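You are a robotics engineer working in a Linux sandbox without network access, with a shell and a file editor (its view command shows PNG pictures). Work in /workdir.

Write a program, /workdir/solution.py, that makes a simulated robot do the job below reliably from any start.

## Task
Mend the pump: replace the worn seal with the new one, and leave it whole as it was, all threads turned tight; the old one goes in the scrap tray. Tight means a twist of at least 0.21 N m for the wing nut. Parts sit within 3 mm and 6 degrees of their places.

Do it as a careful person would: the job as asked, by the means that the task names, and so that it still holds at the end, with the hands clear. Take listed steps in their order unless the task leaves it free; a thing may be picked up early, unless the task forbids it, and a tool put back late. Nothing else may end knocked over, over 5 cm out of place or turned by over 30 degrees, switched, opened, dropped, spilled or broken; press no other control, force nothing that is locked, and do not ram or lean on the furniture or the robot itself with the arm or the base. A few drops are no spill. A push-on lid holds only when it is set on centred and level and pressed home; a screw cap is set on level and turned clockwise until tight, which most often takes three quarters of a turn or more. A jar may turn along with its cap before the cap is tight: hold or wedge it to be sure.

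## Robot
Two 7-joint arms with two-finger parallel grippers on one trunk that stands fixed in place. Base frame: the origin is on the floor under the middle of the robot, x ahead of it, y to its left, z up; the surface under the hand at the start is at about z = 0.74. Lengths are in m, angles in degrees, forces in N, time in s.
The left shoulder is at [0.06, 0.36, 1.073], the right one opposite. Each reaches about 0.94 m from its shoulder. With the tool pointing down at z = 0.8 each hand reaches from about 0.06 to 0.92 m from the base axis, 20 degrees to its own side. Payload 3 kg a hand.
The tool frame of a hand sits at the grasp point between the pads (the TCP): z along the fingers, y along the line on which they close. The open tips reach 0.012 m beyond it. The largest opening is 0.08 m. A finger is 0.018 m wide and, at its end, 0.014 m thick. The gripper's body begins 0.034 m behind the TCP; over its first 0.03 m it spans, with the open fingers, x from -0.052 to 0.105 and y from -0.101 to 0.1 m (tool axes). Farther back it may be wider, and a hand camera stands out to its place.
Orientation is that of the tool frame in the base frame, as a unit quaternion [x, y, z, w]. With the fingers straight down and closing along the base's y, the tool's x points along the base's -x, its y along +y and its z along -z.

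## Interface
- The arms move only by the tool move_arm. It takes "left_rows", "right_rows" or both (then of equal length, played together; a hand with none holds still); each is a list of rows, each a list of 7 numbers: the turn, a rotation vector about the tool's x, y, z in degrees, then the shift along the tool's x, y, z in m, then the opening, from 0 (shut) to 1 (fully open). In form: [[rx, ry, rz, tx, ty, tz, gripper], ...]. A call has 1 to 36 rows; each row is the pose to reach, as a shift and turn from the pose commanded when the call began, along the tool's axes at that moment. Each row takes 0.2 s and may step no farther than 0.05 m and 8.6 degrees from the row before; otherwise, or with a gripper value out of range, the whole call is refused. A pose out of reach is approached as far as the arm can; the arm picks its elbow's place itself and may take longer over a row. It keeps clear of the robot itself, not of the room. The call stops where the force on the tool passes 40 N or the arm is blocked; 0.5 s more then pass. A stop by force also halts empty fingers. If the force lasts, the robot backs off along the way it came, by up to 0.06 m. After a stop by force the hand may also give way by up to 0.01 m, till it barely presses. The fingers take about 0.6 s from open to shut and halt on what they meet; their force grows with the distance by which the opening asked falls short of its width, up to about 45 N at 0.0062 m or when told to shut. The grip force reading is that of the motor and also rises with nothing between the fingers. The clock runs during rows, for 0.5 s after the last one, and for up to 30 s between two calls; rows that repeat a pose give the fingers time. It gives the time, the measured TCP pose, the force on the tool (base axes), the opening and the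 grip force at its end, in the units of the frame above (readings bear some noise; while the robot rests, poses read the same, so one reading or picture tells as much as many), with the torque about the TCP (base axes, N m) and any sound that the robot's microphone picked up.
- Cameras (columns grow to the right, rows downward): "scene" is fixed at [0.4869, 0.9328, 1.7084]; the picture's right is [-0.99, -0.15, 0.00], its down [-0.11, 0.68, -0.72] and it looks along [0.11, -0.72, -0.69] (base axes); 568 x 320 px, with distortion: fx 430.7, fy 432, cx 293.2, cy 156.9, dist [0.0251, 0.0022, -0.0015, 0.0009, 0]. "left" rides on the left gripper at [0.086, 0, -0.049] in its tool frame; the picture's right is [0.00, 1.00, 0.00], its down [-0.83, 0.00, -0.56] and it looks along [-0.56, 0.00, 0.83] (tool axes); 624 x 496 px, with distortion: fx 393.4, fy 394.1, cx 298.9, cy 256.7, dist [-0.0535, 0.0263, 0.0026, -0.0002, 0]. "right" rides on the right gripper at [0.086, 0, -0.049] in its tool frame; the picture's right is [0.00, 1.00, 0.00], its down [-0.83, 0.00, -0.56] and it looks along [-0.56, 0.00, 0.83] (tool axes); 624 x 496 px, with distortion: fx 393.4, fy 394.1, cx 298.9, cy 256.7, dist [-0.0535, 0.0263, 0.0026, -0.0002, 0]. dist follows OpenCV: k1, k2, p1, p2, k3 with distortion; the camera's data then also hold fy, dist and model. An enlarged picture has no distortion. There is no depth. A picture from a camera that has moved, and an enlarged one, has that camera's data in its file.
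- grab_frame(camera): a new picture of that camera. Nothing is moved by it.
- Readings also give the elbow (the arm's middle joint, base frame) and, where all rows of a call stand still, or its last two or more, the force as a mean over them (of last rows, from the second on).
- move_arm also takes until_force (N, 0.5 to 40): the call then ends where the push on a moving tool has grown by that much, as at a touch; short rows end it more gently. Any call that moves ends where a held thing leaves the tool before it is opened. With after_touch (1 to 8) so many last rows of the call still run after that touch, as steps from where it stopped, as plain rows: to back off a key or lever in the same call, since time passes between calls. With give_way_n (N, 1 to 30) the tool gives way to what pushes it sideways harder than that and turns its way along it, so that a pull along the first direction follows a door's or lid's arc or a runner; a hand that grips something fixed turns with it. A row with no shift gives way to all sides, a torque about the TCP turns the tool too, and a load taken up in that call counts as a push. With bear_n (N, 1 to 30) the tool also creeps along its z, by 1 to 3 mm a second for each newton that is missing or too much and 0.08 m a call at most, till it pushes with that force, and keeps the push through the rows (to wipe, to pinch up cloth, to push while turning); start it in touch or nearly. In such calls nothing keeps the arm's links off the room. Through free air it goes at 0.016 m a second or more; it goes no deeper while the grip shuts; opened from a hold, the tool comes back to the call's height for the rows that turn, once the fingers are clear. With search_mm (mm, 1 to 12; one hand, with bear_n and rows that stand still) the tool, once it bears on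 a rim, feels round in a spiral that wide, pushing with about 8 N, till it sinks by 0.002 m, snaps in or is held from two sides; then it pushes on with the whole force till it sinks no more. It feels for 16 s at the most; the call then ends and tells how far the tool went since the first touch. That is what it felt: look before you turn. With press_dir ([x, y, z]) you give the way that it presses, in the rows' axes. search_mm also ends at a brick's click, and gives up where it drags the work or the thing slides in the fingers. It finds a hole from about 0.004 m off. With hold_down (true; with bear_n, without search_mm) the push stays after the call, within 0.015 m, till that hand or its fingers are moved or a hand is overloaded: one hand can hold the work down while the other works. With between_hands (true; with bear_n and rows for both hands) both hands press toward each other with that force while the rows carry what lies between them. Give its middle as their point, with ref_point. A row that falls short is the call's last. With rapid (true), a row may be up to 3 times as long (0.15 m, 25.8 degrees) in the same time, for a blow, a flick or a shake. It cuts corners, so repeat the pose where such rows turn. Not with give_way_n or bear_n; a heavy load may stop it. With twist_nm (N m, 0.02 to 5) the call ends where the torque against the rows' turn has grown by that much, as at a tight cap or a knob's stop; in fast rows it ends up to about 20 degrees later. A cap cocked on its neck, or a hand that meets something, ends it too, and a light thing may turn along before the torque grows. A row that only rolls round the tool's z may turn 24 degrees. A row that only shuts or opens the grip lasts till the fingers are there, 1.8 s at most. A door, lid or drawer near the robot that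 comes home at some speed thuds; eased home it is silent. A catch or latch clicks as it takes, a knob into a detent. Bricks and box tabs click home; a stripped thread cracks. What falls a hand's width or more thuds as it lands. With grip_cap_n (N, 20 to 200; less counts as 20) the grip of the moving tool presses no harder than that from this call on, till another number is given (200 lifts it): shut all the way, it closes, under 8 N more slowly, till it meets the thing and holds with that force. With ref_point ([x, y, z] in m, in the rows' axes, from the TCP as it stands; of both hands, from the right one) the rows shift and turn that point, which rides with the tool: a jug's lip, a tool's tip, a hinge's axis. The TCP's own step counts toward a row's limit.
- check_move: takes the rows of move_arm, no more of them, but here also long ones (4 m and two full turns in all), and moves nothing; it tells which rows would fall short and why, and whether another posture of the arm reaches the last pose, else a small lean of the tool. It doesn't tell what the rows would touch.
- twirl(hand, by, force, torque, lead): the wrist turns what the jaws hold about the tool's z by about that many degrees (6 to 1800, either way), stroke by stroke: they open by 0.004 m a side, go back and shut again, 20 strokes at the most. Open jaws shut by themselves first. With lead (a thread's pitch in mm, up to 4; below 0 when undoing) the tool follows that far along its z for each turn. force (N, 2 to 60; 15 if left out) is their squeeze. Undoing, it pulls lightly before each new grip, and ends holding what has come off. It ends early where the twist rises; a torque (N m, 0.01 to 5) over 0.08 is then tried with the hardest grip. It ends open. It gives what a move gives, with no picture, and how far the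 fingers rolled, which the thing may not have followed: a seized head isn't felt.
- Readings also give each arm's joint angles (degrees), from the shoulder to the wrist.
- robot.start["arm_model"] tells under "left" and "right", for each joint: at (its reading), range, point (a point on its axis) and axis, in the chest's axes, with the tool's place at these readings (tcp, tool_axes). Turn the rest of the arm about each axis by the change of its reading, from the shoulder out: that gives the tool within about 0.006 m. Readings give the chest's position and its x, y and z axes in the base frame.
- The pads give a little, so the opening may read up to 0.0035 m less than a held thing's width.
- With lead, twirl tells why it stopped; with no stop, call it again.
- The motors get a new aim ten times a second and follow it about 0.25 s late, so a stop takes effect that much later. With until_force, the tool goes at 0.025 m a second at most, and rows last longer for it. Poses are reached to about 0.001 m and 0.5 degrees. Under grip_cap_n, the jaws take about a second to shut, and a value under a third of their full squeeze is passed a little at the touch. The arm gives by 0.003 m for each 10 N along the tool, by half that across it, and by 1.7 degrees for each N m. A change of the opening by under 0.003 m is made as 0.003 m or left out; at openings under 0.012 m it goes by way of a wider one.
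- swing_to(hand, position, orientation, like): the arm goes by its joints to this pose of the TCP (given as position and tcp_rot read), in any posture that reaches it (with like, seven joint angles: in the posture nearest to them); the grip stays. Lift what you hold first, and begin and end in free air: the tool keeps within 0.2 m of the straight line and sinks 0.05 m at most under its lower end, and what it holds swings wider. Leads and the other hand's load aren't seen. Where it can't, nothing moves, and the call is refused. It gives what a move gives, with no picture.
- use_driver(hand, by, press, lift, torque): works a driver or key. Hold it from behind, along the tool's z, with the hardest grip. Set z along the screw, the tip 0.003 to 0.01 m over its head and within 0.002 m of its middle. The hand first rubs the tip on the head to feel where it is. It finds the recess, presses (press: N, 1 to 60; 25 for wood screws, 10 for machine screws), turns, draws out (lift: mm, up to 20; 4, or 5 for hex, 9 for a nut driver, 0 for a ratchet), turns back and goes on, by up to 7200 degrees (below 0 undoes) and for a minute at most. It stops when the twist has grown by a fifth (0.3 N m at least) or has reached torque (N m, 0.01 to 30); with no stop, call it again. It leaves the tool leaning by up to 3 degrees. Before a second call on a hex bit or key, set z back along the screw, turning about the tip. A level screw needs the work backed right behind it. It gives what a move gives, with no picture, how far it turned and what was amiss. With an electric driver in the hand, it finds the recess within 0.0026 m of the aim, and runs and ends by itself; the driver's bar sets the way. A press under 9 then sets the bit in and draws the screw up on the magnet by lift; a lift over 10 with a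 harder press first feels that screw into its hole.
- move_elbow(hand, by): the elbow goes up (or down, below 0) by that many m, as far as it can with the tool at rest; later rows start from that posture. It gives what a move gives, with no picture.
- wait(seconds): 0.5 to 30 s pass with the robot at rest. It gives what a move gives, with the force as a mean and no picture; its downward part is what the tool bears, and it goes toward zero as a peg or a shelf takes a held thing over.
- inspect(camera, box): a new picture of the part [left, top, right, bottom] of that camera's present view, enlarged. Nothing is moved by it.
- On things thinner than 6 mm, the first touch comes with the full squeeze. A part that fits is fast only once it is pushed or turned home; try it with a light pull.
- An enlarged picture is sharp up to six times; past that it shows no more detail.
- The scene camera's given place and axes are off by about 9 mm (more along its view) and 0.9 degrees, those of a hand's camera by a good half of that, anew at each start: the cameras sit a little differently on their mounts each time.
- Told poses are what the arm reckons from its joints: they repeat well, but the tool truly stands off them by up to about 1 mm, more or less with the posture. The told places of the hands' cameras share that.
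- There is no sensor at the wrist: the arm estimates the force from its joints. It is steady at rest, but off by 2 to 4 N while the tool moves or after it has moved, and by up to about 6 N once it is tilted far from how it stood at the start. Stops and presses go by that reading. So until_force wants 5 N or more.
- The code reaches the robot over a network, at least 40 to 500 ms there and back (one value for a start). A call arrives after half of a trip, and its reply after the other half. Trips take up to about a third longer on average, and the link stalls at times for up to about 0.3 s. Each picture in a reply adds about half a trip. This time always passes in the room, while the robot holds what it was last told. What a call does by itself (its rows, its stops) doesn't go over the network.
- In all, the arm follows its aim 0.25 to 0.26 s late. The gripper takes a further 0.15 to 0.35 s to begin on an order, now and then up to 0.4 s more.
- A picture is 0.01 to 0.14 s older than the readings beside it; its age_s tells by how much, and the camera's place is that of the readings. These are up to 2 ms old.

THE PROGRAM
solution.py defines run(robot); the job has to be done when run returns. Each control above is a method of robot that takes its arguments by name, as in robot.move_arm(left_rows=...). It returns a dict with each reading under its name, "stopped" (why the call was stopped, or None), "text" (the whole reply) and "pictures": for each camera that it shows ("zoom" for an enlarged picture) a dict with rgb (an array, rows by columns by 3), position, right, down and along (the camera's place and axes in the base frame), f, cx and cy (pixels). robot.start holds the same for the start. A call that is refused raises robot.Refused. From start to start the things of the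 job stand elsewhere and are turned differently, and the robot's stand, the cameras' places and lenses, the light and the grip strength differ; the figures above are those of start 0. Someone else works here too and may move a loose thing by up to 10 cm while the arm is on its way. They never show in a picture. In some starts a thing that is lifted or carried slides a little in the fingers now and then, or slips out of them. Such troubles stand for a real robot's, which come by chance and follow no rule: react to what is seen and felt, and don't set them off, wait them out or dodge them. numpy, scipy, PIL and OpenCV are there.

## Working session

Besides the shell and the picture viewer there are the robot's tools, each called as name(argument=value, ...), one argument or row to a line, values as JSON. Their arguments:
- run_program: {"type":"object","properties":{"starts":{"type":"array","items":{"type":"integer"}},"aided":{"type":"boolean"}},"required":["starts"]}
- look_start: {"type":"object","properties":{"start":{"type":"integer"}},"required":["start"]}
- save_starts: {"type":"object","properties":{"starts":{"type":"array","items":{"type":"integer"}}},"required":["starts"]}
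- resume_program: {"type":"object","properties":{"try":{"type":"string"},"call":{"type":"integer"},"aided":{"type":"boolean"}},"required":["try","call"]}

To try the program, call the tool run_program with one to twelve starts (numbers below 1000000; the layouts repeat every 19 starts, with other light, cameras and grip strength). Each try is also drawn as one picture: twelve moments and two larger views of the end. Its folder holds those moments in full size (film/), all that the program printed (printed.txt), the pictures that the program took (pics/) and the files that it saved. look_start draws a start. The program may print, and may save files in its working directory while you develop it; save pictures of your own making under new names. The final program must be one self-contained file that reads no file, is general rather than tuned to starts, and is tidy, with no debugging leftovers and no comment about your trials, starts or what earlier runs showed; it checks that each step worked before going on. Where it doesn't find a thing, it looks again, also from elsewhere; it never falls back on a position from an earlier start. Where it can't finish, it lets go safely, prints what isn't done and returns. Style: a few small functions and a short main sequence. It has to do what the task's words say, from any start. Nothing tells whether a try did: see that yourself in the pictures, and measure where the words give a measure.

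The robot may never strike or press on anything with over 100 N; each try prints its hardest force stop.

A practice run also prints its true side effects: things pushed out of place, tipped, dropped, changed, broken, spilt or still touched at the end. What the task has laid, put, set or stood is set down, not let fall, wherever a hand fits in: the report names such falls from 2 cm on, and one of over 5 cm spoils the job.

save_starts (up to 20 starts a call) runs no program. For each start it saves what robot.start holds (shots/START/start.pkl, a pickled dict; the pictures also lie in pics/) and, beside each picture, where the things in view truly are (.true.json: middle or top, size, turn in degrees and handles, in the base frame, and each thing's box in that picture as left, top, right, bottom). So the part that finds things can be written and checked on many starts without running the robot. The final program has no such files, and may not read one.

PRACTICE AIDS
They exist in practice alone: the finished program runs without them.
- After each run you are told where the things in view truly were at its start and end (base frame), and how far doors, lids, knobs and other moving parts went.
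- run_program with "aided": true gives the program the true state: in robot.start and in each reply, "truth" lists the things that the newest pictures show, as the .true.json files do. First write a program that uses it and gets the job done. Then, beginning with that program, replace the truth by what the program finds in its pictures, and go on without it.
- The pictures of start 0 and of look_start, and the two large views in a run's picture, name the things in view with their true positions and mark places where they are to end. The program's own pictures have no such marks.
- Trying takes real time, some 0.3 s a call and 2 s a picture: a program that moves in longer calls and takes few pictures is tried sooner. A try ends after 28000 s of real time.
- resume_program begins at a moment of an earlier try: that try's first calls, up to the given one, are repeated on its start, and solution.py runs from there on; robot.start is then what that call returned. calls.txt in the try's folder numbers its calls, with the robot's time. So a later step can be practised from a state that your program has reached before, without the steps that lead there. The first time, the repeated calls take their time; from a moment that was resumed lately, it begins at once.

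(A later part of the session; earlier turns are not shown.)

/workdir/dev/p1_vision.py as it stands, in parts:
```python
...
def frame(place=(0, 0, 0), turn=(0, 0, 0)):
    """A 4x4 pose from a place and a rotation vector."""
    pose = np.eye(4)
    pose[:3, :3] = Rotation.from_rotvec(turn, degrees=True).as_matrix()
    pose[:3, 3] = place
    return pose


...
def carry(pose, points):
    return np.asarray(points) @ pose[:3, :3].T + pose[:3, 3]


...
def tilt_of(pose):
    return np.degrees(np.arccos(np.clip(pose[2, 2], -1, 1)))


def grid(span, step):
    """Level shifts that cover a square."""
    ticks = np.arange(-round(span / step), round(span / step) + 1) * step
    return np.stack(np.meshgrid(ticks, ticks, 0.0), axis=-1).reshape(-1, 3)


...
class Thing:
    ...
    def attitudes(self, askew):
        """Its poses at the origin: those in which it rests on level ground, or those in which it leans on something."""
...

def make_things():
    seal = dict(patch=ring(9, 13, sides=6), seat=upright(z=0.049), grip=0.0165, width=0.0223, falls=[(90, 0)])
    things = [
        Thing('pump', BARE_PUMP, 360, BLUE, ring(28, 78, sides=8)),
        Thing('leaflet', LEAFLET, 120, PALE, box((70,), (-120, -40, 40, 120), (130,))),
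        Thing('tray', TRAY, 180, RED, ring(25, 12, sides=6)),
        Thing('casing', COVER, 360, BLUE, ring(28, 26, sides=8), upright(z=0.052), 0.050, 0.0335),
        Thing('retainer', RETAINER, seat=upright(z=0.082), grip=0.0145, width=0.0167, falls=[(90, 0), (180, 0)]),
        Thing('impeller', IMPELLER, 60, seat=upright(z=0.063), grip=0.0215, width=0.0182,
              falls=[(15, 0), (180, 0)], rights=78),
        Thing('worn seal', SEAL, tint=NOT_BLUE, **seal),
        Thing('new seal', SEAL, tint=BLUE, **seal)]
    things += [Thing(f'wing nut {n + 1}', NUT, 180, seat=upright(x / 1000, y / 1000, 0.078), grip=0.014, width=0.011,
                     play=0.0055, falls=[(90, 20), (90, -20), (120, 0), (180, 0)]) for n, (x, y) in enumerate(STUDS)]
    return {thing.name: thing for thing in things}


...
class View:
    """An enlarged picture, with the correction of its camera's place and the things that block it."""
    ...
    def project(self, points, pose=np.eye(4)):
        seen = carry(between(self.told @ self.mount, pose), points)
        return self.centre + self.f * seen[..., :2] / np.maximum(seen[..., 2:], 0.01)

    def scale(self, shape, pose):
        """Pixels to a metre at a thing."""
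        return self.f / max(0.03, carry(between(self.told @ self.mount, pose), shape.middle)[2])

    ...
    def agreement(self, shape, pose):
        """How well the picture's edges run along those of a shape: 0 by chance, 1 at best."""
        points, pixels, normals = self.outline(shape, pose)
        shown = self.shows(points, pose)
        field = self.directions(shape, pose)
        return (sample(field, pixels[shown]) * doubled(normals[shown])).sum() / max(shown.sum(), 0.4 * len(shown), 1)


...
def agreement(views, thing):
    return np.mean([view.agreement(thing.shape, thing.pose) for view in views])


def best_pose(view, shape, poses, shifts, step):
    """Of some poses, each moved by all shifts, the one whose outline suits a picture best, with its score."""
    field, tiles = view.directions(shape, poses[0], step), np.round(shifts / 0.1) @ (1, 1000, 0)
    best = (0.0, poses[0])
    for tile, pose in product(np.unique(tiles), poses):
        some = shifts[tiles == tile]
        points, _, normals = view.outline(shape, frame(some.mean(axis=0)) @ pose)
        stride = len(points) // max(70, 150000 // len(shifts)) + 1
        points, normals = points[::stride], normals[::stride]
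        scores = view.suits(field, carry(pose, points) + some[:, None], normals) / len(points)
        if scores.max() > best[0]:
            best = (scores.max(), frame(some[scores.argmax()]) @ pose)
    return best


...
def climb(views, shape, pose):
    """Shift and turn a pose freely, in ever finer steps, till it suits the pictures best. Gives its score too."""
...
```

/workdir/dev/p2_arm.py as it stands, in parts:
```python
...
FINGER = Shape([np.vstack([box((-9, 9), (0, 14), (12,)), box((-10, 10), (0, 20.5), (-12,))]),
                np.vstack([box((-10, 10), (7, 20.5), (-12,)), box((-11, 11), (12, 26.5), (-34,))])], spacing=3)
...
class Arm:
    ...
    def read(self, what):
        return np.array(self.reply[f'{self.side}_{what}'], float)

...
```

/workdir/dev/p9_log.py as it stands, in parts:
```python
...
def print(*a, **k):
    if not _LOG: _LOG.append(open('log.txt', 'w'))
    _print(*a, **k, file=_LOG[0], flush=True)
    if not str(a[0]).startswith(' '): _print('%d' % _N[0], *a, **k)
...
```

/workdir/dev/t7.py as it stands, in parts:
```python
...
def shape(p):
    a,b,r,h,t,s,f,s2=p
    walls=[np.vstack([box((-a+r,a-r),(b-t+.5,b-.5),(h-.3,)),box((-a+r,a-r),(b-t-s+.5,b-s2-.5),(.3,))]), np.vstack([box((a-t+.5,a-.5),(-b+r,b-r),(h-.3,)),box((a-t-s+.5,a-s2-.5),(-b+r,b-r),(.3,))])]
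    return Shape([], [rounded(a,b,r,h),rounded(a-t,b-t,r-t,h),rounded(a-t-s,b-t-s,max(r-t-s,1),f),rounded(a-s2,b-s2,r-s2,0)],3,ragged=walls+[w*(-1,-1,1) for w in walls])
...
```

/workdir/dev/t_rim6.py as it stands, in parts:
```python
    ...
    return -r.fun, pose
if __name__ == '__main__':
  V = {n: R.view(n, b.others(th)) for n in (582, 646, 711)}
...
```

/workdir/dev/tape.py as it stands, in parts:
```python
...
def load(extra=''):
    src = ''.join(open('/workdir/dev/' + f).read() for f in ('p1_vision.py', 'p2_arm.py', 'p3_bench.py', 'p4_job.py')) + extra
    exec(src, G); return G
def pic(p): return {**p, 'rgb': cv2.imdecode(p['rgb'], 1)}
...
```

```bash
cd /workdir/dev; cat > t_reg.py <<'EOF'
# regression of the tile search, old code against new
from tape import *; G = load(); globals().update(G)
import pickle, sys, time, glob
O = {}; exec(''.join(open('/workdir/dev/old/v55/' + f).read() for f in ('p1_vision.py', 'p2_arm.py', 'p3_bench.py')), O)
OT = O['make_things']()
def oldview(v):
    o = O['View'].__new__(O['View']); o.__dict__.update(v.__dict__); return o
def case(f):
    h = pickle.load(open(f, 'rb')); things = make_things()
    for n, p in h['poses'].items(): things[n].pose = p
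    th = things[h['name']]; others = [t for t in things.values() if t is not th and t.pose is not None]
    def mk(d):
        v = View(pic(d['pic']), d['mount'], [*others, *(Thing('finger', FINGER, pose=p) for p in d['fingers'])]); v.told = d['told']; v.tile = d['tile']; return v
    return h, th, others, [mk(d) for d in h['views']], mk(h['second'])
def shifts_of(th, tile):
    step = th.shape.radius / 14; middle = tile.mean(axis=0)
    return step, middle, (tile[:, None] - middle + grid(0.0022, step)).reshape(-1, 3)
def old_tile(v, th, askew):
    v = oldview(v); th = replace(OT[th.name], pose=th.pose); step, middle, shifts = shifts_of(th, v.tile)
    _, pose = O['best_pose'](v, th.shape, [frame(middle) @ p for p in th.attitudes(askew)], shifts, step)
    pose = O['fit']([v], th.shape, O['fit']([v], th.shape, pose, 1.5 * step), step, (0, 1, 3, 4, 5))
    return v.agreement(th.shape, pose), pose
def new_tile(v, th, askew):
    step, middle, shifts = shifts_of(th, v.tile)
    _, pose = best_pose(v, th.shape, [frame(middle) @ p for p in th.attitudes(askew)], shifts, step)
    return climb([v], th.shape, pose)
if __name__ == '__main__':
  for f in sorted(glob.glob('hunts/*.pkl'))[int(sys.argv[1])::2]:
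    h, th, others, V, second = case(f); askew = h['scan'][3]; v = V[0]
    if not len(v.tile): continue
    def d(p):
        m = carry(p, th.shape.middle); px = np.linalg.norm(v.project(m) - v.project(h['middle'])) / v.scale(th.shape, p)
        return 'px %4.1f z %5.1f t %3.0f' % (px * 1000, 1000 * (m[2] - h['middle'][2]), tilt_of(p))
    (a0, p0), (a1, p1) = old_tile(v, th, askew), new_tile(v, th, askew); fa = []
    for w in V[1:3]:
        s, p = new_tile(w, th, askew); fa.append('%.2f>%.2f/%.2f' % (old_tile(w, th, askew)[0], s, w.agreement(th.shape, p)))
    print('%-10s t %3d %-18s %d | old %.2f %s | new %.2f/%.2f %s | false' % (h['name'].rstrip(' 123'), h['tilt'], f[6:-4], askew, a0, d(p0), a1, v.agreement(th.shape, p1), d(p1)), *fa, flush=True)
EOF
(OMP_NUM_THREADS=1 python3 t_reg.py 0 > /tmp/f0.txt 2>&1 &) ; OMP_NUM_THREADS=1 timeout 570 python3 t_reg.py 1 > /tmp/f1.txt 2>&1; sleep 5; cat /tmp/f0.txt /tmp/f1.txt | sort
```

```text
casing     t   0 042_start406_241   0 | old 0.70 px  0.5 z   0.2 t   0 | new 0.57/0.70 px  0.5 z  -0.1 t   1 | false
casing     t   0 048_start433_704   0 | old 0.73 px  0.6 z   0.2 t   0 | new 0.59/0.73 px  0.7 z   1.6 t   0 | false 0.10>0.21/0.23 0.16>0.21/0.23
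casing     t   0 048_start434_420   0 | old 0.73 px  0.7 z  -0.3 t   0 | new 0.58/0.72 px  0.7 z   0.3 t   0 | false 0.18>0.22/0.23 0.13>0.20/0.23
casing     t   0 048_start435_478   0 | old 0.54 px  1.5 z   0.1 t   0 | new 0.65/0.78 px  0.7 z   1.1 t   0 | false 0.11>0.21/0.22 0.13>0.20/0.22
casing     t   0 048_start436_187   0 | old 0.71 px  0.4 z   0.0 t   0 | new 0.57/0.71 px  0.3 z   0.0 t   1 | false
casing     t   0 048_start439_160   0 | old 0.73 px  0.5 z  -0.2 t   0 | new 0.58/0.73 px  0.5 z   0.5 t   0 | false 0.08>0.20/0.23 0.08>0.17/0.20
casing     t   0 049_start436_174   0 | old 0.69 px  0.7 z  -0.1 t   0 | new 0.55/0.69 px  0.7 z  -0.3 t   0 | false
casing     t   0 049_start439_149   0 | old 0.71 px  0.6 z  -0.2 t   0 | new 0.57/0.72 px  0.5 z   0.4 t   0 | false
casing     t   0 049_start442_549   0 | old 0.78 px  0.5 z  -0.2 t   0 | new 0.62/0.78 px  0.4 z  -0.3 t   0 | false 0.06>0.19/0.20 0.05>0.15/0.16
casing     t   0 049_start443_138   0 | old 0.57 px  0.5 z   0.4 t   0 | new 0.48/0.59 px  0.3 z   0.1 t   0 | false
casing     t   0 050_start436_181   0 | old 0.72 px  0.1 z   0.1 t   0 | new 0.57/0.72 px  0.2 z   0.5 t   0 | false
casing     t   0 050_start441_333   0 | old 0.67 px  0.3 z   0.1 t   0 | new 0.54/0.67 px  0.2 z   1.6 t   1 | false
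casing     t   8 050_start448_309   0 | old 0.40 px  2.2 z  -5.1 t   3 | new 0.52/0.73 px  0.2 z  -0.5 t   8 | false
impeller   t   0 048_start436_487   0 | old 0.57 px  1.0 z  -0.3 t   0 | new 0.50/0.56 px  0.9 z  -5.3 t   1 | false 0.24>0.08/0.09 0.11>0.08/0.09
impeller   t   0 048_start439_214   0 | old 0.55 px  0.6 z  -0.5 t   1 | new 0.51/0.59 px  0.6 z  -4.7 t   0 | false 0.08>0.06/0.08 0.09>0.05/0.06
impeller   t   0 048_start439_248   0 | old 0.59 px  0.5 z  -0.5 t   0 | new 0.52/0.60 px  0.8 z  -5.2 t   1 | false 0.15>0.12/0.14 0.17>0.06/0.06
impeller   t   0 049_start439_200   0 | old 0.51 px  0.7 z  -0.5 t   0 | new 0.50/0.57 px  0.9 z  -3.8 t   1 | false 0.07>0.07/0.08 0.33>0.14/0.15
impeller   t   0 049_start442_457   0 | old 0.57 px  0.3 z  -0.5 t   0 | new 0.51/0.57 px  0.3 z  -3.5 t   1 | false 0.08>0.07/0.08 0.16>0.06/0.07
impeller   t   0 049_start443_254   0 | old 0.48 px  0.9 z   0.1 t   1 | new 0.49/0.58 px  0.8 z  -3.3 t   0 | false 0.29>0.10/0.11 0.11>0.07/0.07
impeller   t   0 050_start441_477   0 | old 0.60 px  0.6 z  -0.2 t   0 | new 0.48/0.59 px  0.5 z  -3.1 t   0 | false 0.14>0.06/0.07 0.13>0.11/0.15
impeller   t   0 050_start445_767   0 | old 0.59 px  0.4 z  -0.5 t   0 | new 0.52/0.61 px  0.6 z  -2.6 t   1 | false 0.14>0.13/0.14 0.23>0.07/0.06
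impeller   t   0 050_start447_313   0 | old 0.54 px  0.6 z  -0.2 t   0 | new 0.51/0.58 px  0.4 z  -2.3 t   2 | false 0.22>0.08/0.08 0.14>0.08/0.10
impeller   t   1 050_start436_251   0 | old 0.04 px 21.5 z -75.2 t   1 | new 0.48/0.58 px  0.5 z  -3.5 t   1 | false 0.17>0.06/0.05 0.15>0.06/0.07
impeller   t   8 048_start437_230   0 | old 0.55 px  0.3 z   0.9 t   8 | new 0.52/0.55 px  0.4 z  -5.1 t   7 | false 0.00>0.11/0.14 0.13>0.07/0.07
impeller   t   8 048_start438_226   0 | old 0.62 px  0.2 z  -3.9 t   9 | new 0.49/0.55 px  0.4 z  -4.3 t   7 | false 0.28>0.13/0.13 0.13>0.12/0.14
impeller   t   9 049_start412_369   0 | old 0.45 px  0.2 z   2.4 t   8 | new 0.49/0.55 px  0.3 z  -4.7 t   8 | false 0.13>0.06/0.08 0.25>0.14/0.13
impeller   t  57 048_start412_2231  1 | old 0.41 px 54.7 z -56.3 t 124 | new 0.11/0.11 px 60.4 z  -6.6 t  14 | false 0.25>0.13/0.15 0.07>0.52/0.57
impeller   t  87 048_start412_3189  1 | old 0.47 px 12.6 z  16.9 t  95 | new 0.12/0.13 px 23.7 z   1.5 t 132 | false 0.45>0.22/0.54 0.48>0.20/0.51
impeller   t  94 048_start412_1793  1 | old 0.10 px 38.2 z  -2.7 t  77 | new 0.12/0.13 px 18.9 z  -8.5 t 134 | false 0.39>0.18/0.46 0.38>0.19/0.46
impeller   t  94 048_start412_3863  1 | old 0.48 px 18.5 z  15.9 t  95 | new 0.13/0.14 px 30.4 z  13.1 t 126 | false 0.41>0.12/0.13 0.05>0.08/0.12
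impeller   t 134 050_start437_720   1 | old 0.44 px 12.8 z -18.5 t 135 | new 0.19/0.47 px  7.4 z  -9.9 t  46 | false 0.45>0.20/0.23 0.30>0.16/0.26
impeller   t 180 048_start436_264   0 | old 0.54 px  0.4 z  -1.2 t 179 | new 0.37/0.43 px  4.4 z   6.0 t   1 | false 0.40>0.23/0.25 0.12>0.06/0.09
new seal   t   0 048_start432_270   0 | old 0.90 px  0.4 z  -0.2 t   1 | new 0.88/0.90 px  0.5 z  -0.7 t   1 | false 0.18>0.25/0.31 0.12>0.21/0.26
new seal   t   0 048_start433_310   0 | old 0.84 px  0.5 z   0.2 t   1 | new 0.86/0.87 px  0.6 z   0.6 t   1 | false 0.27>0.10/0.11 0.18>0.14/0.16
new seal   t   0 048_start433_619   0 | old 0.88 px  0.3 z   0.2 t   1 | new 0.86/0.88 px  0.3 z  -0.4 t   1 | false 0.17>0.32/0.34 0.06>0.12/0.14
new seal   t   0 048_start435_383   0 | old 0.87 px  0.2 z  -3.9 t   1 | new 0.87/0.89 px  0.2 z  -3.8 t   1 | false 0.13>0.11/0.08 0.08>0.12/0.06
new seal   t   0 048_start436_423   0 | old 0.87 px  0.3 z  -0.0 t   1 | new 0.85/0.87 px  0.3 z  -0.3 t   1 | false 0.14>0.16/0.18 0.19>0.14/0.14
new seal   t   0 048_start440_319   0 | old 0.87 px  0.3 z  -0.1 t   1 | new 0.86/0.87 px  0.1 z  -0.7 t   1 | false 0.19>0.16/0.19 0.12>0.20/0.19
new seal   t   0 048_start440_360   0 | old 0.87 px  0.5 z  -0.1 t   1 | new 0.85/0.87 px  0.5 z  -1.1 t   1 | false 0.34>0.18/0.22 0.25>0.40/0.49
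new seal   t   0 049_start442_399   0 | old 0.87 px  0.6 z  -0.2 t   1 | new 0.87/0.89 px  0.5 z   0.0 t   1 | false 0.10>0.13/0.13 0.01>0.18/0.18
new seal   t   0 049_start443_414   0 | old 0.86 px  2.1 z   0.4 t   1 | new 0.84/0.86 px  2.2 z   1.2 t   1 | false 0.10>0.15/0.17 0.14>0.12/0.12
new seal   t   0 050_start436_313   0 | old 0.88 px  0.9 z   0.1 t   1 | new 0.86/0.87 px  0.9 z  -0.7 t   1 | false 0.20>0.15/0.19 0.27>0.28/0.29
new seal   t   0 050_start436_383   0 | old 0.88 px  0.6 z   0.1 t   1 | new 0.79/0.81 px  0.4 z   0.6 t   8 | false 0.29>0.35/0.37 0.11>0.17/0.11
new seal   t   0 050_start445_677   0 | old 0.89 px  0.7 z  -0.2 t   1 | new 0.83/0.89 px  0.7 z  -2.2 t   1 | false 0.22>0.31/0.33 0.14>0.14/0.12
new seal   t   0 050_start445_735   0 | old 0.87 px  0.8 z  -0.2 t   1 | new 0.87/0.89 px  0.7 z  -0.5 t   1 | false 0.15>0.14/0.11 0.11>0.12/0.13
new seal   t   0 050_start447_248   0 | old 0.85 px  0.3 z   0.1 t   1 | new 0.85/0.86 px  0.3 z   1.4 t   1 | false 0.16>0.19/0.20 0.11>0.15/0.17
new seal   t   1 050_start448_585   0 | old 0.86 px  0.7 z   0.5 t   1 | new 0.85/0.87 px  0.6 z  -0.5 t   1 | false 0.30>0.27/0.29 0.34>0.24/0.25
new seal   t  89 048_start435_313   0 | old 0.74 px  1.1 z  -0.6 t  88 | new 0.70/0.78 px  0.5 z  -2.0 t  90 | false 0.17>0.18/0.25 0.39>0.64/0.69
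new seal   t  89 048_start435_359   0 | old 0.75 px  0.5 z  -1.8 t  89 | new 0.72/0.76 px  0.4 z  -3.5 t  90 | false 0.09>0.09/0.10 0.09>0.11/0.09
new seal   t  90 048_start433_595   0 | old 0.81 px  0.2 z   1.2 t  90 | new 0.62/0.83 px  0.2 z  -0.8 t  90 | false -0.03>0.06/0.23 0.20>0.32/0.39
new seal   t  90 048_start436_402   0 | old 0.75 px  1.2 z   1.0 t  90 | new 0.72/0.78 px  0.4 z  -1.8 t  91 | false 0.13>0.21/0.22 0.15>0.10/0.09
new seal   t  91 048_start412_1257  0 | old 0.85 px  0.6 z  -0.9 t  91 | new 0.54/0.57 px  1.4 z  -1.9 t  88 | false 0.23>0.24/0.25 0.17>0.15/0.14
new seal   t  91 048_start412_1329  0 | old 0.53 px  1.1 z   1.5 t  89 | new 0.47/0.60 px  1.3 z  -1.0 t  88 | false 0.29>0.25/0.27 0.10>0.15/0.20
new seal   t  91 048_start436_379   0 | old 0.69 px  0.5 z   1.0 t  90 | new 0.48/0.69 px  0.5 z  -0.7 t  90 | false 0.39>0.43/0.47 0.15>0.16/0.15
new seal   t  91 049_start443_381   0 | old 0.74 px  0.8 z  -2.4 t  89 | new 0.66/0.77 px  1.0 z  -3.6 t  89 | false 0.00>0.21/0.25 0.11>0.22/0.23
new seal   t 179 048_start435_336   0 | old 0.89 px  0.7 z  -1.9 t   1 | new 0.88/0.89 px  0.7 z  -2.2 t   2 | false 0.16>0.21/0.26 0.09>0.15/0.18
new seal   t 179 049_start443_354   0 | old 0.89 px  0.8 z  -0.6 t   1 | new 0.87/0.89 px  0.8 z  -2.8 t   1 | false 0.07>0.10/0.11 0.09>0.09/0.11
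new seal   t 179 050_start436_359   0 | old 0.90 px  0.5 z   0.1 t   1 | new 0.86/0.89 px  0.5 z  -1.5 t   1 | false 0.33>0.30/0.34 0.13>0.17/0.17
new seal   t 180 048_start436_344   0 | old 0.89 px  0.5 z  -0.0 t   0 | new 0.87/0.89 px  0.4 z  -1.4 t   1 | false 0.28>0.28/0.31 0.08>0.13/0.08
new seal   t 180 049_start443_321   0 | old 0.88 px  0.5 z  -1.6 t   1 | new 0.86/0.88 px  0.5 z  -3.6 t   1 | false 0.13>0.18/0.22 0.14>0.17/0.19
retainer   t   0 049_start442_502   0 | old 0.79 px  0.9 z   0.3 t   1 | new 0.75/0.79 px  1.0 z   1.3 t   1 | false 0.18>0.24/0.25 0.23>0.31/0.32
retainer   t   0 049_start443_221   0 | old 0.67 px  0.7 z  -0.1 t   1 | new 0.65/0.68 px  0.7 z   0.2 t   1 | false 0.16>0.20/0.21 0.06>0.10/0.10
retainer   t   0 049_start444_147   0 | old 0.75 px  0.6 z   0.3 t   1 | new 0.73/0.76 px  0.7 z   0.9 t   2 | false 0.12>0.17/0.13 0.21>0.21/0.22
retainer   t   0 050_start436_1541  0 | old 0.73 px  0.5 z  -0.4 t   1 | new 0.69/0.73 px  0.5 z   0.5 t   1 | false 0.26>0.24/0.24 0.21>0.20/0.20
retainer   t   0 050_start445_1068  0 | old 0.77 px  0.2 z   0.3 t   1 | new 0.74/0.78 px  0.3 z   1.5 t   1 | false 0.20>0.21/0.23 0.29>0.20/0.21
retainer   t   0 050_start445_1094  0 | old 0.78 px  0.6 z   0.3 t   1 | new 0.74/0.78 px  0.7 z   0.5 t   1 | false 0.26>0.28/0.30 0.13>0.20/0.20
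retainer   t   0 050_start445_1128  0 | old 0.81 px  0.3 z   0.3 t   1 | new 0.77/0.82 px  0.3 z   0.8 t   1 | false 0.18>0.26/0.26 0.42>0.16/0.01
retainer   t   0 050_start445_211   0 | old 0.78 px  0.6 z   0.3 t   1 | new 0.74/0.78 px  0.6 z   0.6 t   1 | false 0.43>0.20/0.20 0.20>0.19/0.14
retainer   t   0 050_start447_349   0 | old 0.75 px  0.3 z  -0.4 t   1 | new 0.72/0.76 px  0.3 z   1.1 t   1 | false 0.22>0.29/0.31 0.39>0.25/0.26
retainer   t   0 050_start447_390   0 | old 0.76 px  0.4 z  -0.4 t   0 | new 0.72/0.77 px  0.4 z   0.7 t   1 | false 0.19>0.22/0.19 0.19>0.14/0.12
retainer   t   0 050_start448_705   0 | old 0.76 px  0.3 z   0.5 t   1 | new 0.73/0.77 px  0.3 z   1.0 t   1 | false 0.18>0.24/0.21 0.12>0.12/0.12
retainer   t   1 049_start437_174   0 | old 0.83 px  0.3 z  -1.8 t   1 | new 0.80/0.84 px  0.3 z  -0.9 t   1 | false 0.07>0.02/0.02 0.16>0.19/0.18
retainer   t   1 049_start443_191   0 | old 0.55 px  0.4 z  -3.6 t   2 | new 0.66/0.69 px  0.5 z   0.5 t   1 | false 0.20>0.17/0.18 0.18>0.29/0.30
retainer   t   1 050_start436_451   0 | old 0.69 px  0.5 z   0.1 t   0 | new 0.66/0.70 px  0.5 z   0.9 t   0 | false 0.21>0.20/0.19 0.17>0.19/0.20
retainer   t  85 050_start445_1048  0 | old 0.74 px  0.8 z   0.3 t  86 | new 0.64/0.74 px  0.8 z  -0.6 t  86 | false 0.31>0.28/0.19 0.00>-0.00/0.00
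retainer   t  85 050_start447_161   0 | old 0.71 px  0.1 z  -0.3 t  85 | new 0.65/0.71 px  0.0 z  -0.1 t  85 | false 0.46>0.47/0.47 0.33>0.23/0.21
retainer   t  88 050_start436_1488  0 | old 0.68 px  0.6 z   1.3 t  88 | new 0.67/0.68 px  0.6 z   1.7 t  88 | false 0.05>0.11/0.09 0.16>0.19/0.20
retainer   t  89 050_start447_187   0 | old 0.59 px  1.4 z   2.2 t  89 | new 0.39/0.68 px  1.5 z   2.5 t  91 | false 0.18>0.17/0.04 0.08>0.24/0.25
retainer   t  90 050_start436_1516  0 | old 0.62 px  1.3 z  -0.1 t  92 | new 0.62/0.63 px  1.3 z   0.3 t  92 | false 0.04>0.08/0.08 0.17>0.23/0.25
retainer   t  90 050_start437_201   0 | old 0.76 px  0.5 z  -0.4 t  89 | new 0.66/0.67 px  1.4 z  -0.5 t  92 | false 0.00>0.25/0.26 0.19>0.18/0.17
retainer   t  92 050_start437_175   0 | old 0.64 px  0.5 z  -0.5 t  90 | new 0.62/0.66 px  0.6 z  -0.6 t  90 | false 0.45>0.08/0.11 0.37>0.19/0.20
retainer   t 179 050_start436_1388  0 | old 0.68 px  0.5 z   0.6 t 179 | new 0.66/0.69 px  0.5 z   0.3 t 179 | false 0.08>0.17/0.12 0.15>0.22/0.21
retainer   t 179 050_start436_1430  0 | old 0.70 px  0.3 z  -0.4 t 179 | new 0.68/0.71 px  0.3 z  -0.5 t 179 | false 0.18>0.23/0.26 0.04>0.04/0.03
retainer   t 179 050_start436_1455  0 | old 0.71 px  0.3 z   0.6 t 179 | new 0.68/0.72 px  0.3 z   0.5 t 179 | false 0.16>0.24/0.17 0.28>0.24/0.25
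retainer   t 179 050_start448_391   0 | old 0.74 px  0.2 z  -0.5 t 179 | new 0.72/0.76 px  0.2 z  -0.7 t 180 | false 0.11>0.14/0.14 0.12>0.13/0.14
retainer   t 180 050_start436_1361  0 | old 0.71 px  0.5 z  -0.4 t 179 | new 0.68/0.72 px  0.4 z  -0.6 t 179 | false 0.15>0.20/0.21 0.26>0.24/0.25
retainer   t 180 050_start436_1404  0 | old 0.69 px  0.3 z   0.6 t 179 | new 0.66/0.69 px  0.4 z   0.4 t 179 | false 0.18>0.23/0.26 0.34>0.26/0.27
wing nut   t   0 050_start436_1730  0 | old 0.68 px  0.4 z  -0.4 t   1 | new 0.59/0.68 px  0.4 z   1.0 t   1 | false 0.23>0.23/0.33 0.00>-0.00/0.00
wing nut   t   0 050_start436_1768  0 | old 0.66 px  0.4 z  -0.4 t   1 | new 0.60/0.67 px  0.4 z   0.8 t   0 | false 0.22>0.11/0.13 0.33>0.18/0.22
wing nut   t   0 050_start436_1798  0 | old 0.48 px  3.8 z  -0.4 t 177 | new 0.41/0.51 px  3.9 z  -0.4 t 177 | false 0.19>0.19/0.23 0.19>0.19/0.19
wing nut   t   0 050_start437_72    0 | old 0.64 px  0.2 z  -0.0 t   1 | new 0.54/0.64 px  0.2 z   0.1 t   1 | false 0.25>0.23/0.27 0.25>0.20/0.23
wing nut   t   0 050_start441_116   0 | old 0.61 px  0.2 z  -0.4 t   1 | new 0.54/0.61 px  0.2 z   0.9 t   1 | false 0.23>0.23/0.25 0.31>0.20/0.22
wing nut   t   0 050_start441_164   0 | old 0.63 px  0.4 z  -0.4 t   0 | new 0.56/0.64 px  0.3 z   1.3 t   0 | false 0.10>0.08/0.04 0.00>0.00/0.01
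wing nut   t   0 050_start441_277   0 | old 0.68 px  0.7 z  -0.4 t   1 | new 0.63/0.68 px  0.7 z   0.6 t   0 | false 0.03>0.03/0.04 0.06>0.05/0.05
wing nut   t   0 050_start445_167   0 | old 0.71 px  0.4 z   0.3 t   1 | new 0.67/0.72 px  0.3 z   0.5 t   0 | false 0.23>0.09/0.09 0.22>0.24/0.25
wing nut   t   0 050_start445_1753  0 | old 0.75 px  0.3 z   0.3 t   0 | new 0.70/0.76 px  0.3 z   0.9 t   0 | false 0.18>0.19/0.19 0.18>0.08/0.09
wing nut   t   0 050_start446_141   0 | old 0.55 px  0.2 z   0.5 t   1 | new 0.45/0.56 px  3.8 z  -1.0 t 174 | false 0.19>0.23/0.23 0.35>0.03/0.18
wing nut   t   0 050_start446_70    0 | old 0.56 px  4.0 z   0.5 t 176 | new 0.37/0.38 px  4.5 z  -0.2 t 179 | false 0.37>0.15/0.16 0.24>0.20/0.22
wing nut   t   0 050_start448_167   0 | old 0.69 px  0.8 z   0.5 t   1 | new 0.64/0.69 px  0.8 z   1.1 t   1 | false 0.38>0.39/0.41 0.11>0.11/0.12
wing nut   t   1 050_start445_80    0 | old 0.55 px  0.6 z  -1.2 t   1 | new 0.51/0.56 px  0.6 z   0.0 t   1 | false 0.17>0.19/0.19 0.28>0.26/0.29
wing nut   t  85 048_start438_101   0 | old 0.41 px  0.3 z   0.4 t  88 | new 0.54/0.59 px  0.4 z  -0.9 t  91 | false 0.08>0.08/0.04 0.12>0.10/0.09
wing nut   t  89 049_start412_605   0 | old 0.40 px  0.2 z   1.0 t  89 | new 0.56/0.61 px  0.4 z   1.3 t  90 | false 0.23>0.20/0.30 0.16>0.22/0.22
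wing nut   t  89 049_start442_693   0 | old 0.38 px  0.7 z   0.7 t  88 | new 0.58/0.63 px  0.5 z  -1.9 t  91 | false 0.20>0.23/0.26 0.16>0.12/0.10
wing nut   t  89 050_start441_249   0 | old 0.43 px  0.4 z  -0.0 t  88 | new 0.56/0.59 px  0.4 z  -1.9 t  88 | false 0.22>0.09/0.13 0.24>0.08/0.10
wing nut   t  90 048_start432_495   0 | old 0.45 px  0.5 z   0.4 t  90 | new 0.56/0.60 px  0.6 z  -1.6 t  89 | false 0.12>0.04/0.00 0.11>0.19/0.20
wing nut   t  90 049_start442_758   0 | old 0.37 px  0.5 z   0.5 t  89 | new 0.55/0.58 px  0.4 z  -3.1 t  90 | false 0.19>0.22/0.26 0.19>0.22/0.26
wing nut   t  91 048_start438_80    0 | old 0.34 px  1.9 z  -0.2 t  92 | new 0.55/0.61 px  0.6 z   0.4 t  90 | false 0.28>0.12/0.21 0.21>0.22/0.24
wing nut   t  91 050_start448_137   0 | old 0.56 px  0.4 z   0.9 t  88 | new 0.57/0.69 px  1.1 z  -1.6 t  81 | false 0.00>-0.00/0.00 0.00>-0.00/0.00
wing nut   t 117 049_start442_670   0 | old 0.56 px  0.4 z   0.6 t 122 | new 0.51/0.57 px  0.3 z   0.1 t 121 | false 0.13>0.00/0.15 0.12>0.11/0.14
wing nut   t 118 049_start412_183   0 | old 0.45 px  0.5 z   0.4 t 118 | new 0.45/0.52 px  0.6 z  -0.8 t 121 | false 0.20>0.18/0.19 0.22>0.22/0.23
wing nut   t 120 048_start434_124   0 | old 0.54 px  0.4 z  -0.5 t 121 | new 0.50/0.55 px  0.5 z  -0.5 t 121 | false 0.19>0.25/0.27 0.19>0.21/0.29
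wing nut   t 121 048_start434_96    0 | old 0.46 px  0.4 z  -0.5 t 121 | new 0.41/0.46 px  0.4 z  -0.1 t 121 | false 0.16>0.19/0.22 0.21>0.21/0.22
wing nut   t 121 049_start412_159   0 | old 0.69 px  0.5 z  -0.1 t 122 | new 0.69/0.75 px  0.5 z  -1.6 t 120 | false 0.15>0.16/0.16 0.28>0.19/0.18
wing nut   t 121 049_start412_581   0 | old 0.55 px  0.5 z   0.3 t 119 | new 0.53/0.56 px  0.6 z   0.4 t 120 | false 0.15>0.24/0.26 0.18>0.37/0.39
wing nut   t 122 049_start442_736   0 | old 0.65 px  0.3 z  -0.4 t 121 | new 0.61/0.66 px  0.2 z  -0.5 t 121 | false 0.20>0.22/0.26 0.31>0.33/0.37
wing nut   t 123 049_start442_714   0 | old 0.60 px  0.5 z   0.6 t 121 | new 0.55/0.60 px  0.5 z   0.2 t 122 | false 0.30>0.19/0.25 0.22>0.25/0.29
wing nut   t 162 050_start445_1723  1 | old 0.22 px  2.7 z   9.1 t 160 | new 0.56/0.61 px  0.4 z   0.5 t 162 | false 0.25>0.22/0.24 0.03>0.49/0.54
worn seal  t   0 048_start437_553   0 | old 0.70 px  0.3 z  -0.3 t   2 | new 0.66/0.72 px  0.4 z  -0.9 t   1 | false 0.17>0.24/0.25 0.23>0.23/0.23
worn seal  t   0 048_start438_277   0 | old 0.70 px  0.4 z   0.5 t   1 | new 0.67/0.71 px  0.4 z   0.4 t   1 | false 0.31>0.17/0.18 0.26>0.18/0.18
worn seal  t   0 048_start438_314   0 | old 0.69 px  0.6 z   0.5 t   1 | new 0.65/0.70 px  0.6 z   0.2 t   2 | false 0.28>0.16/0.16 0.42>0.26/0.29
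worn seal  t   0 048_start439_308   0 | old 0.65 px  1.1 z  -0.2 t   1 | new 0.61/0.68 px  1.1 z  -0.9 t   1 | false 0.20>0.30/0.35 0.00>-0.00/0.00
worn seal  t   0 048_start440_282   0 | old 0.60 px  0.9 z  -0.1 t   1 | new 0.58/0.63 px  0.9 z  -2.3 t   1 | false 0.28>0.20/0.29 0.09>0.18/0.20
worn seal  t   0 049_start412_426   0 | old 0.61 px  0.1 z   0.2 t   1 | new 0.60/0.65 px  0.1 z   2.0 t   1 | false 0.25>0.11/0.05 0.38>0.09/0.11
worn seal  t   0 049_start439_243   0 | old 0.64 px  0.7 z  -0.2 t   1 | new 0.60/0.66 px  0.8 z  -0.4 t   1 | false 0.10>0.16/0.17 0.14>0.20/0.28
worn seal  t   0 049_start442_326   0 | old 0.69 px  0.5 z   3.8 t   1 | new 0.62/0.68 px  0.6 z   1.7 t   0 | false 0.37>0.17/0.16 0.16>0.27/0.28
worn seal  t   0 049_start444_216   0 | old 0.64 px  0.5 z  -0.2 t   1 | new 0.62/0.64 px  0.5 z  -0.9 t   1 | false 0.11>0.09/0.09 0.36>0.15/0.16
worn seal  t   0 049_start444_294   0 | old 0.64 px  0.2 z  -0.2 t   1 | new 0.59/0.63 px  0.2 z  -3.4 t   2 | false 0.08>0.21/0.22 0.14>0.16/0.15
worn seal  t   0 050_start445_442   0 | old 0.14 px 49.6 z   4.7 t  91 | new 0.13/0.17 px 28.4 z   0.2 t   6 | false 0.14>0.20/0.22 0.35>0.12/0.11
worn seal  t   1 048_start440_240   0 | old 0.61 px  0.3 z   0.4 t   0 | new 0.59/0.62 px  0.4 z  -1.2 t   2 | false 0.12>0.23/0.26 0.12>0.14/0.16
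worn seal  t   1 049_start442_358   0 | old 0.49 px  1.3 z  -0.2 t   2 | new 0.73/0.76 px  0.1 z  -0.2 t   1 | false 0.19>0.16/0.20 0.19>0.16/0.17
worn seal  t   1 050_start441_417   0 | old 0.68 px  0.4 z   0.1 t   1 | new 0.65/0.69 px  0.4 z  -0.6 t   1 | false 0.13>0.25/0.18 0.16>0.15/0.13
worn seal  t 178 049_start444_244   0 | old 0.66 px  0.3 z  -3.2 t   1 | new 0.63/0.67 px  0.4 z  -4.1 t   1 | false 0.20>0.16/0.21 0.18>0.20/0.22
worn seal  t 179 049_start444_269   0 | old 0.63 px  0.8 z  -2.2 t   2 | new 0.59/0.64 px  0.8 z  -4.4 t   2 | false 0.11>0.44/0.49 0.44>0.32/0.32
worn seal  t 180 048_start437_320   0 | old 0.67 px  0.6 z  -0.3 t   2 | new 0.63/0.67 px  0.7 z  -2.7 t   2 | false 0.20>0.16/0.15 0.52>0.67/0.70
worn seal  t 180 048_start437_417   0 | old 0.68 px  0.4 z  -0.3 t   2 | new 0.64/0.69 px  0.4 z  -3.4 t   2 | false 0.09>0.14/0.03 0.56>0.68/0.72
```

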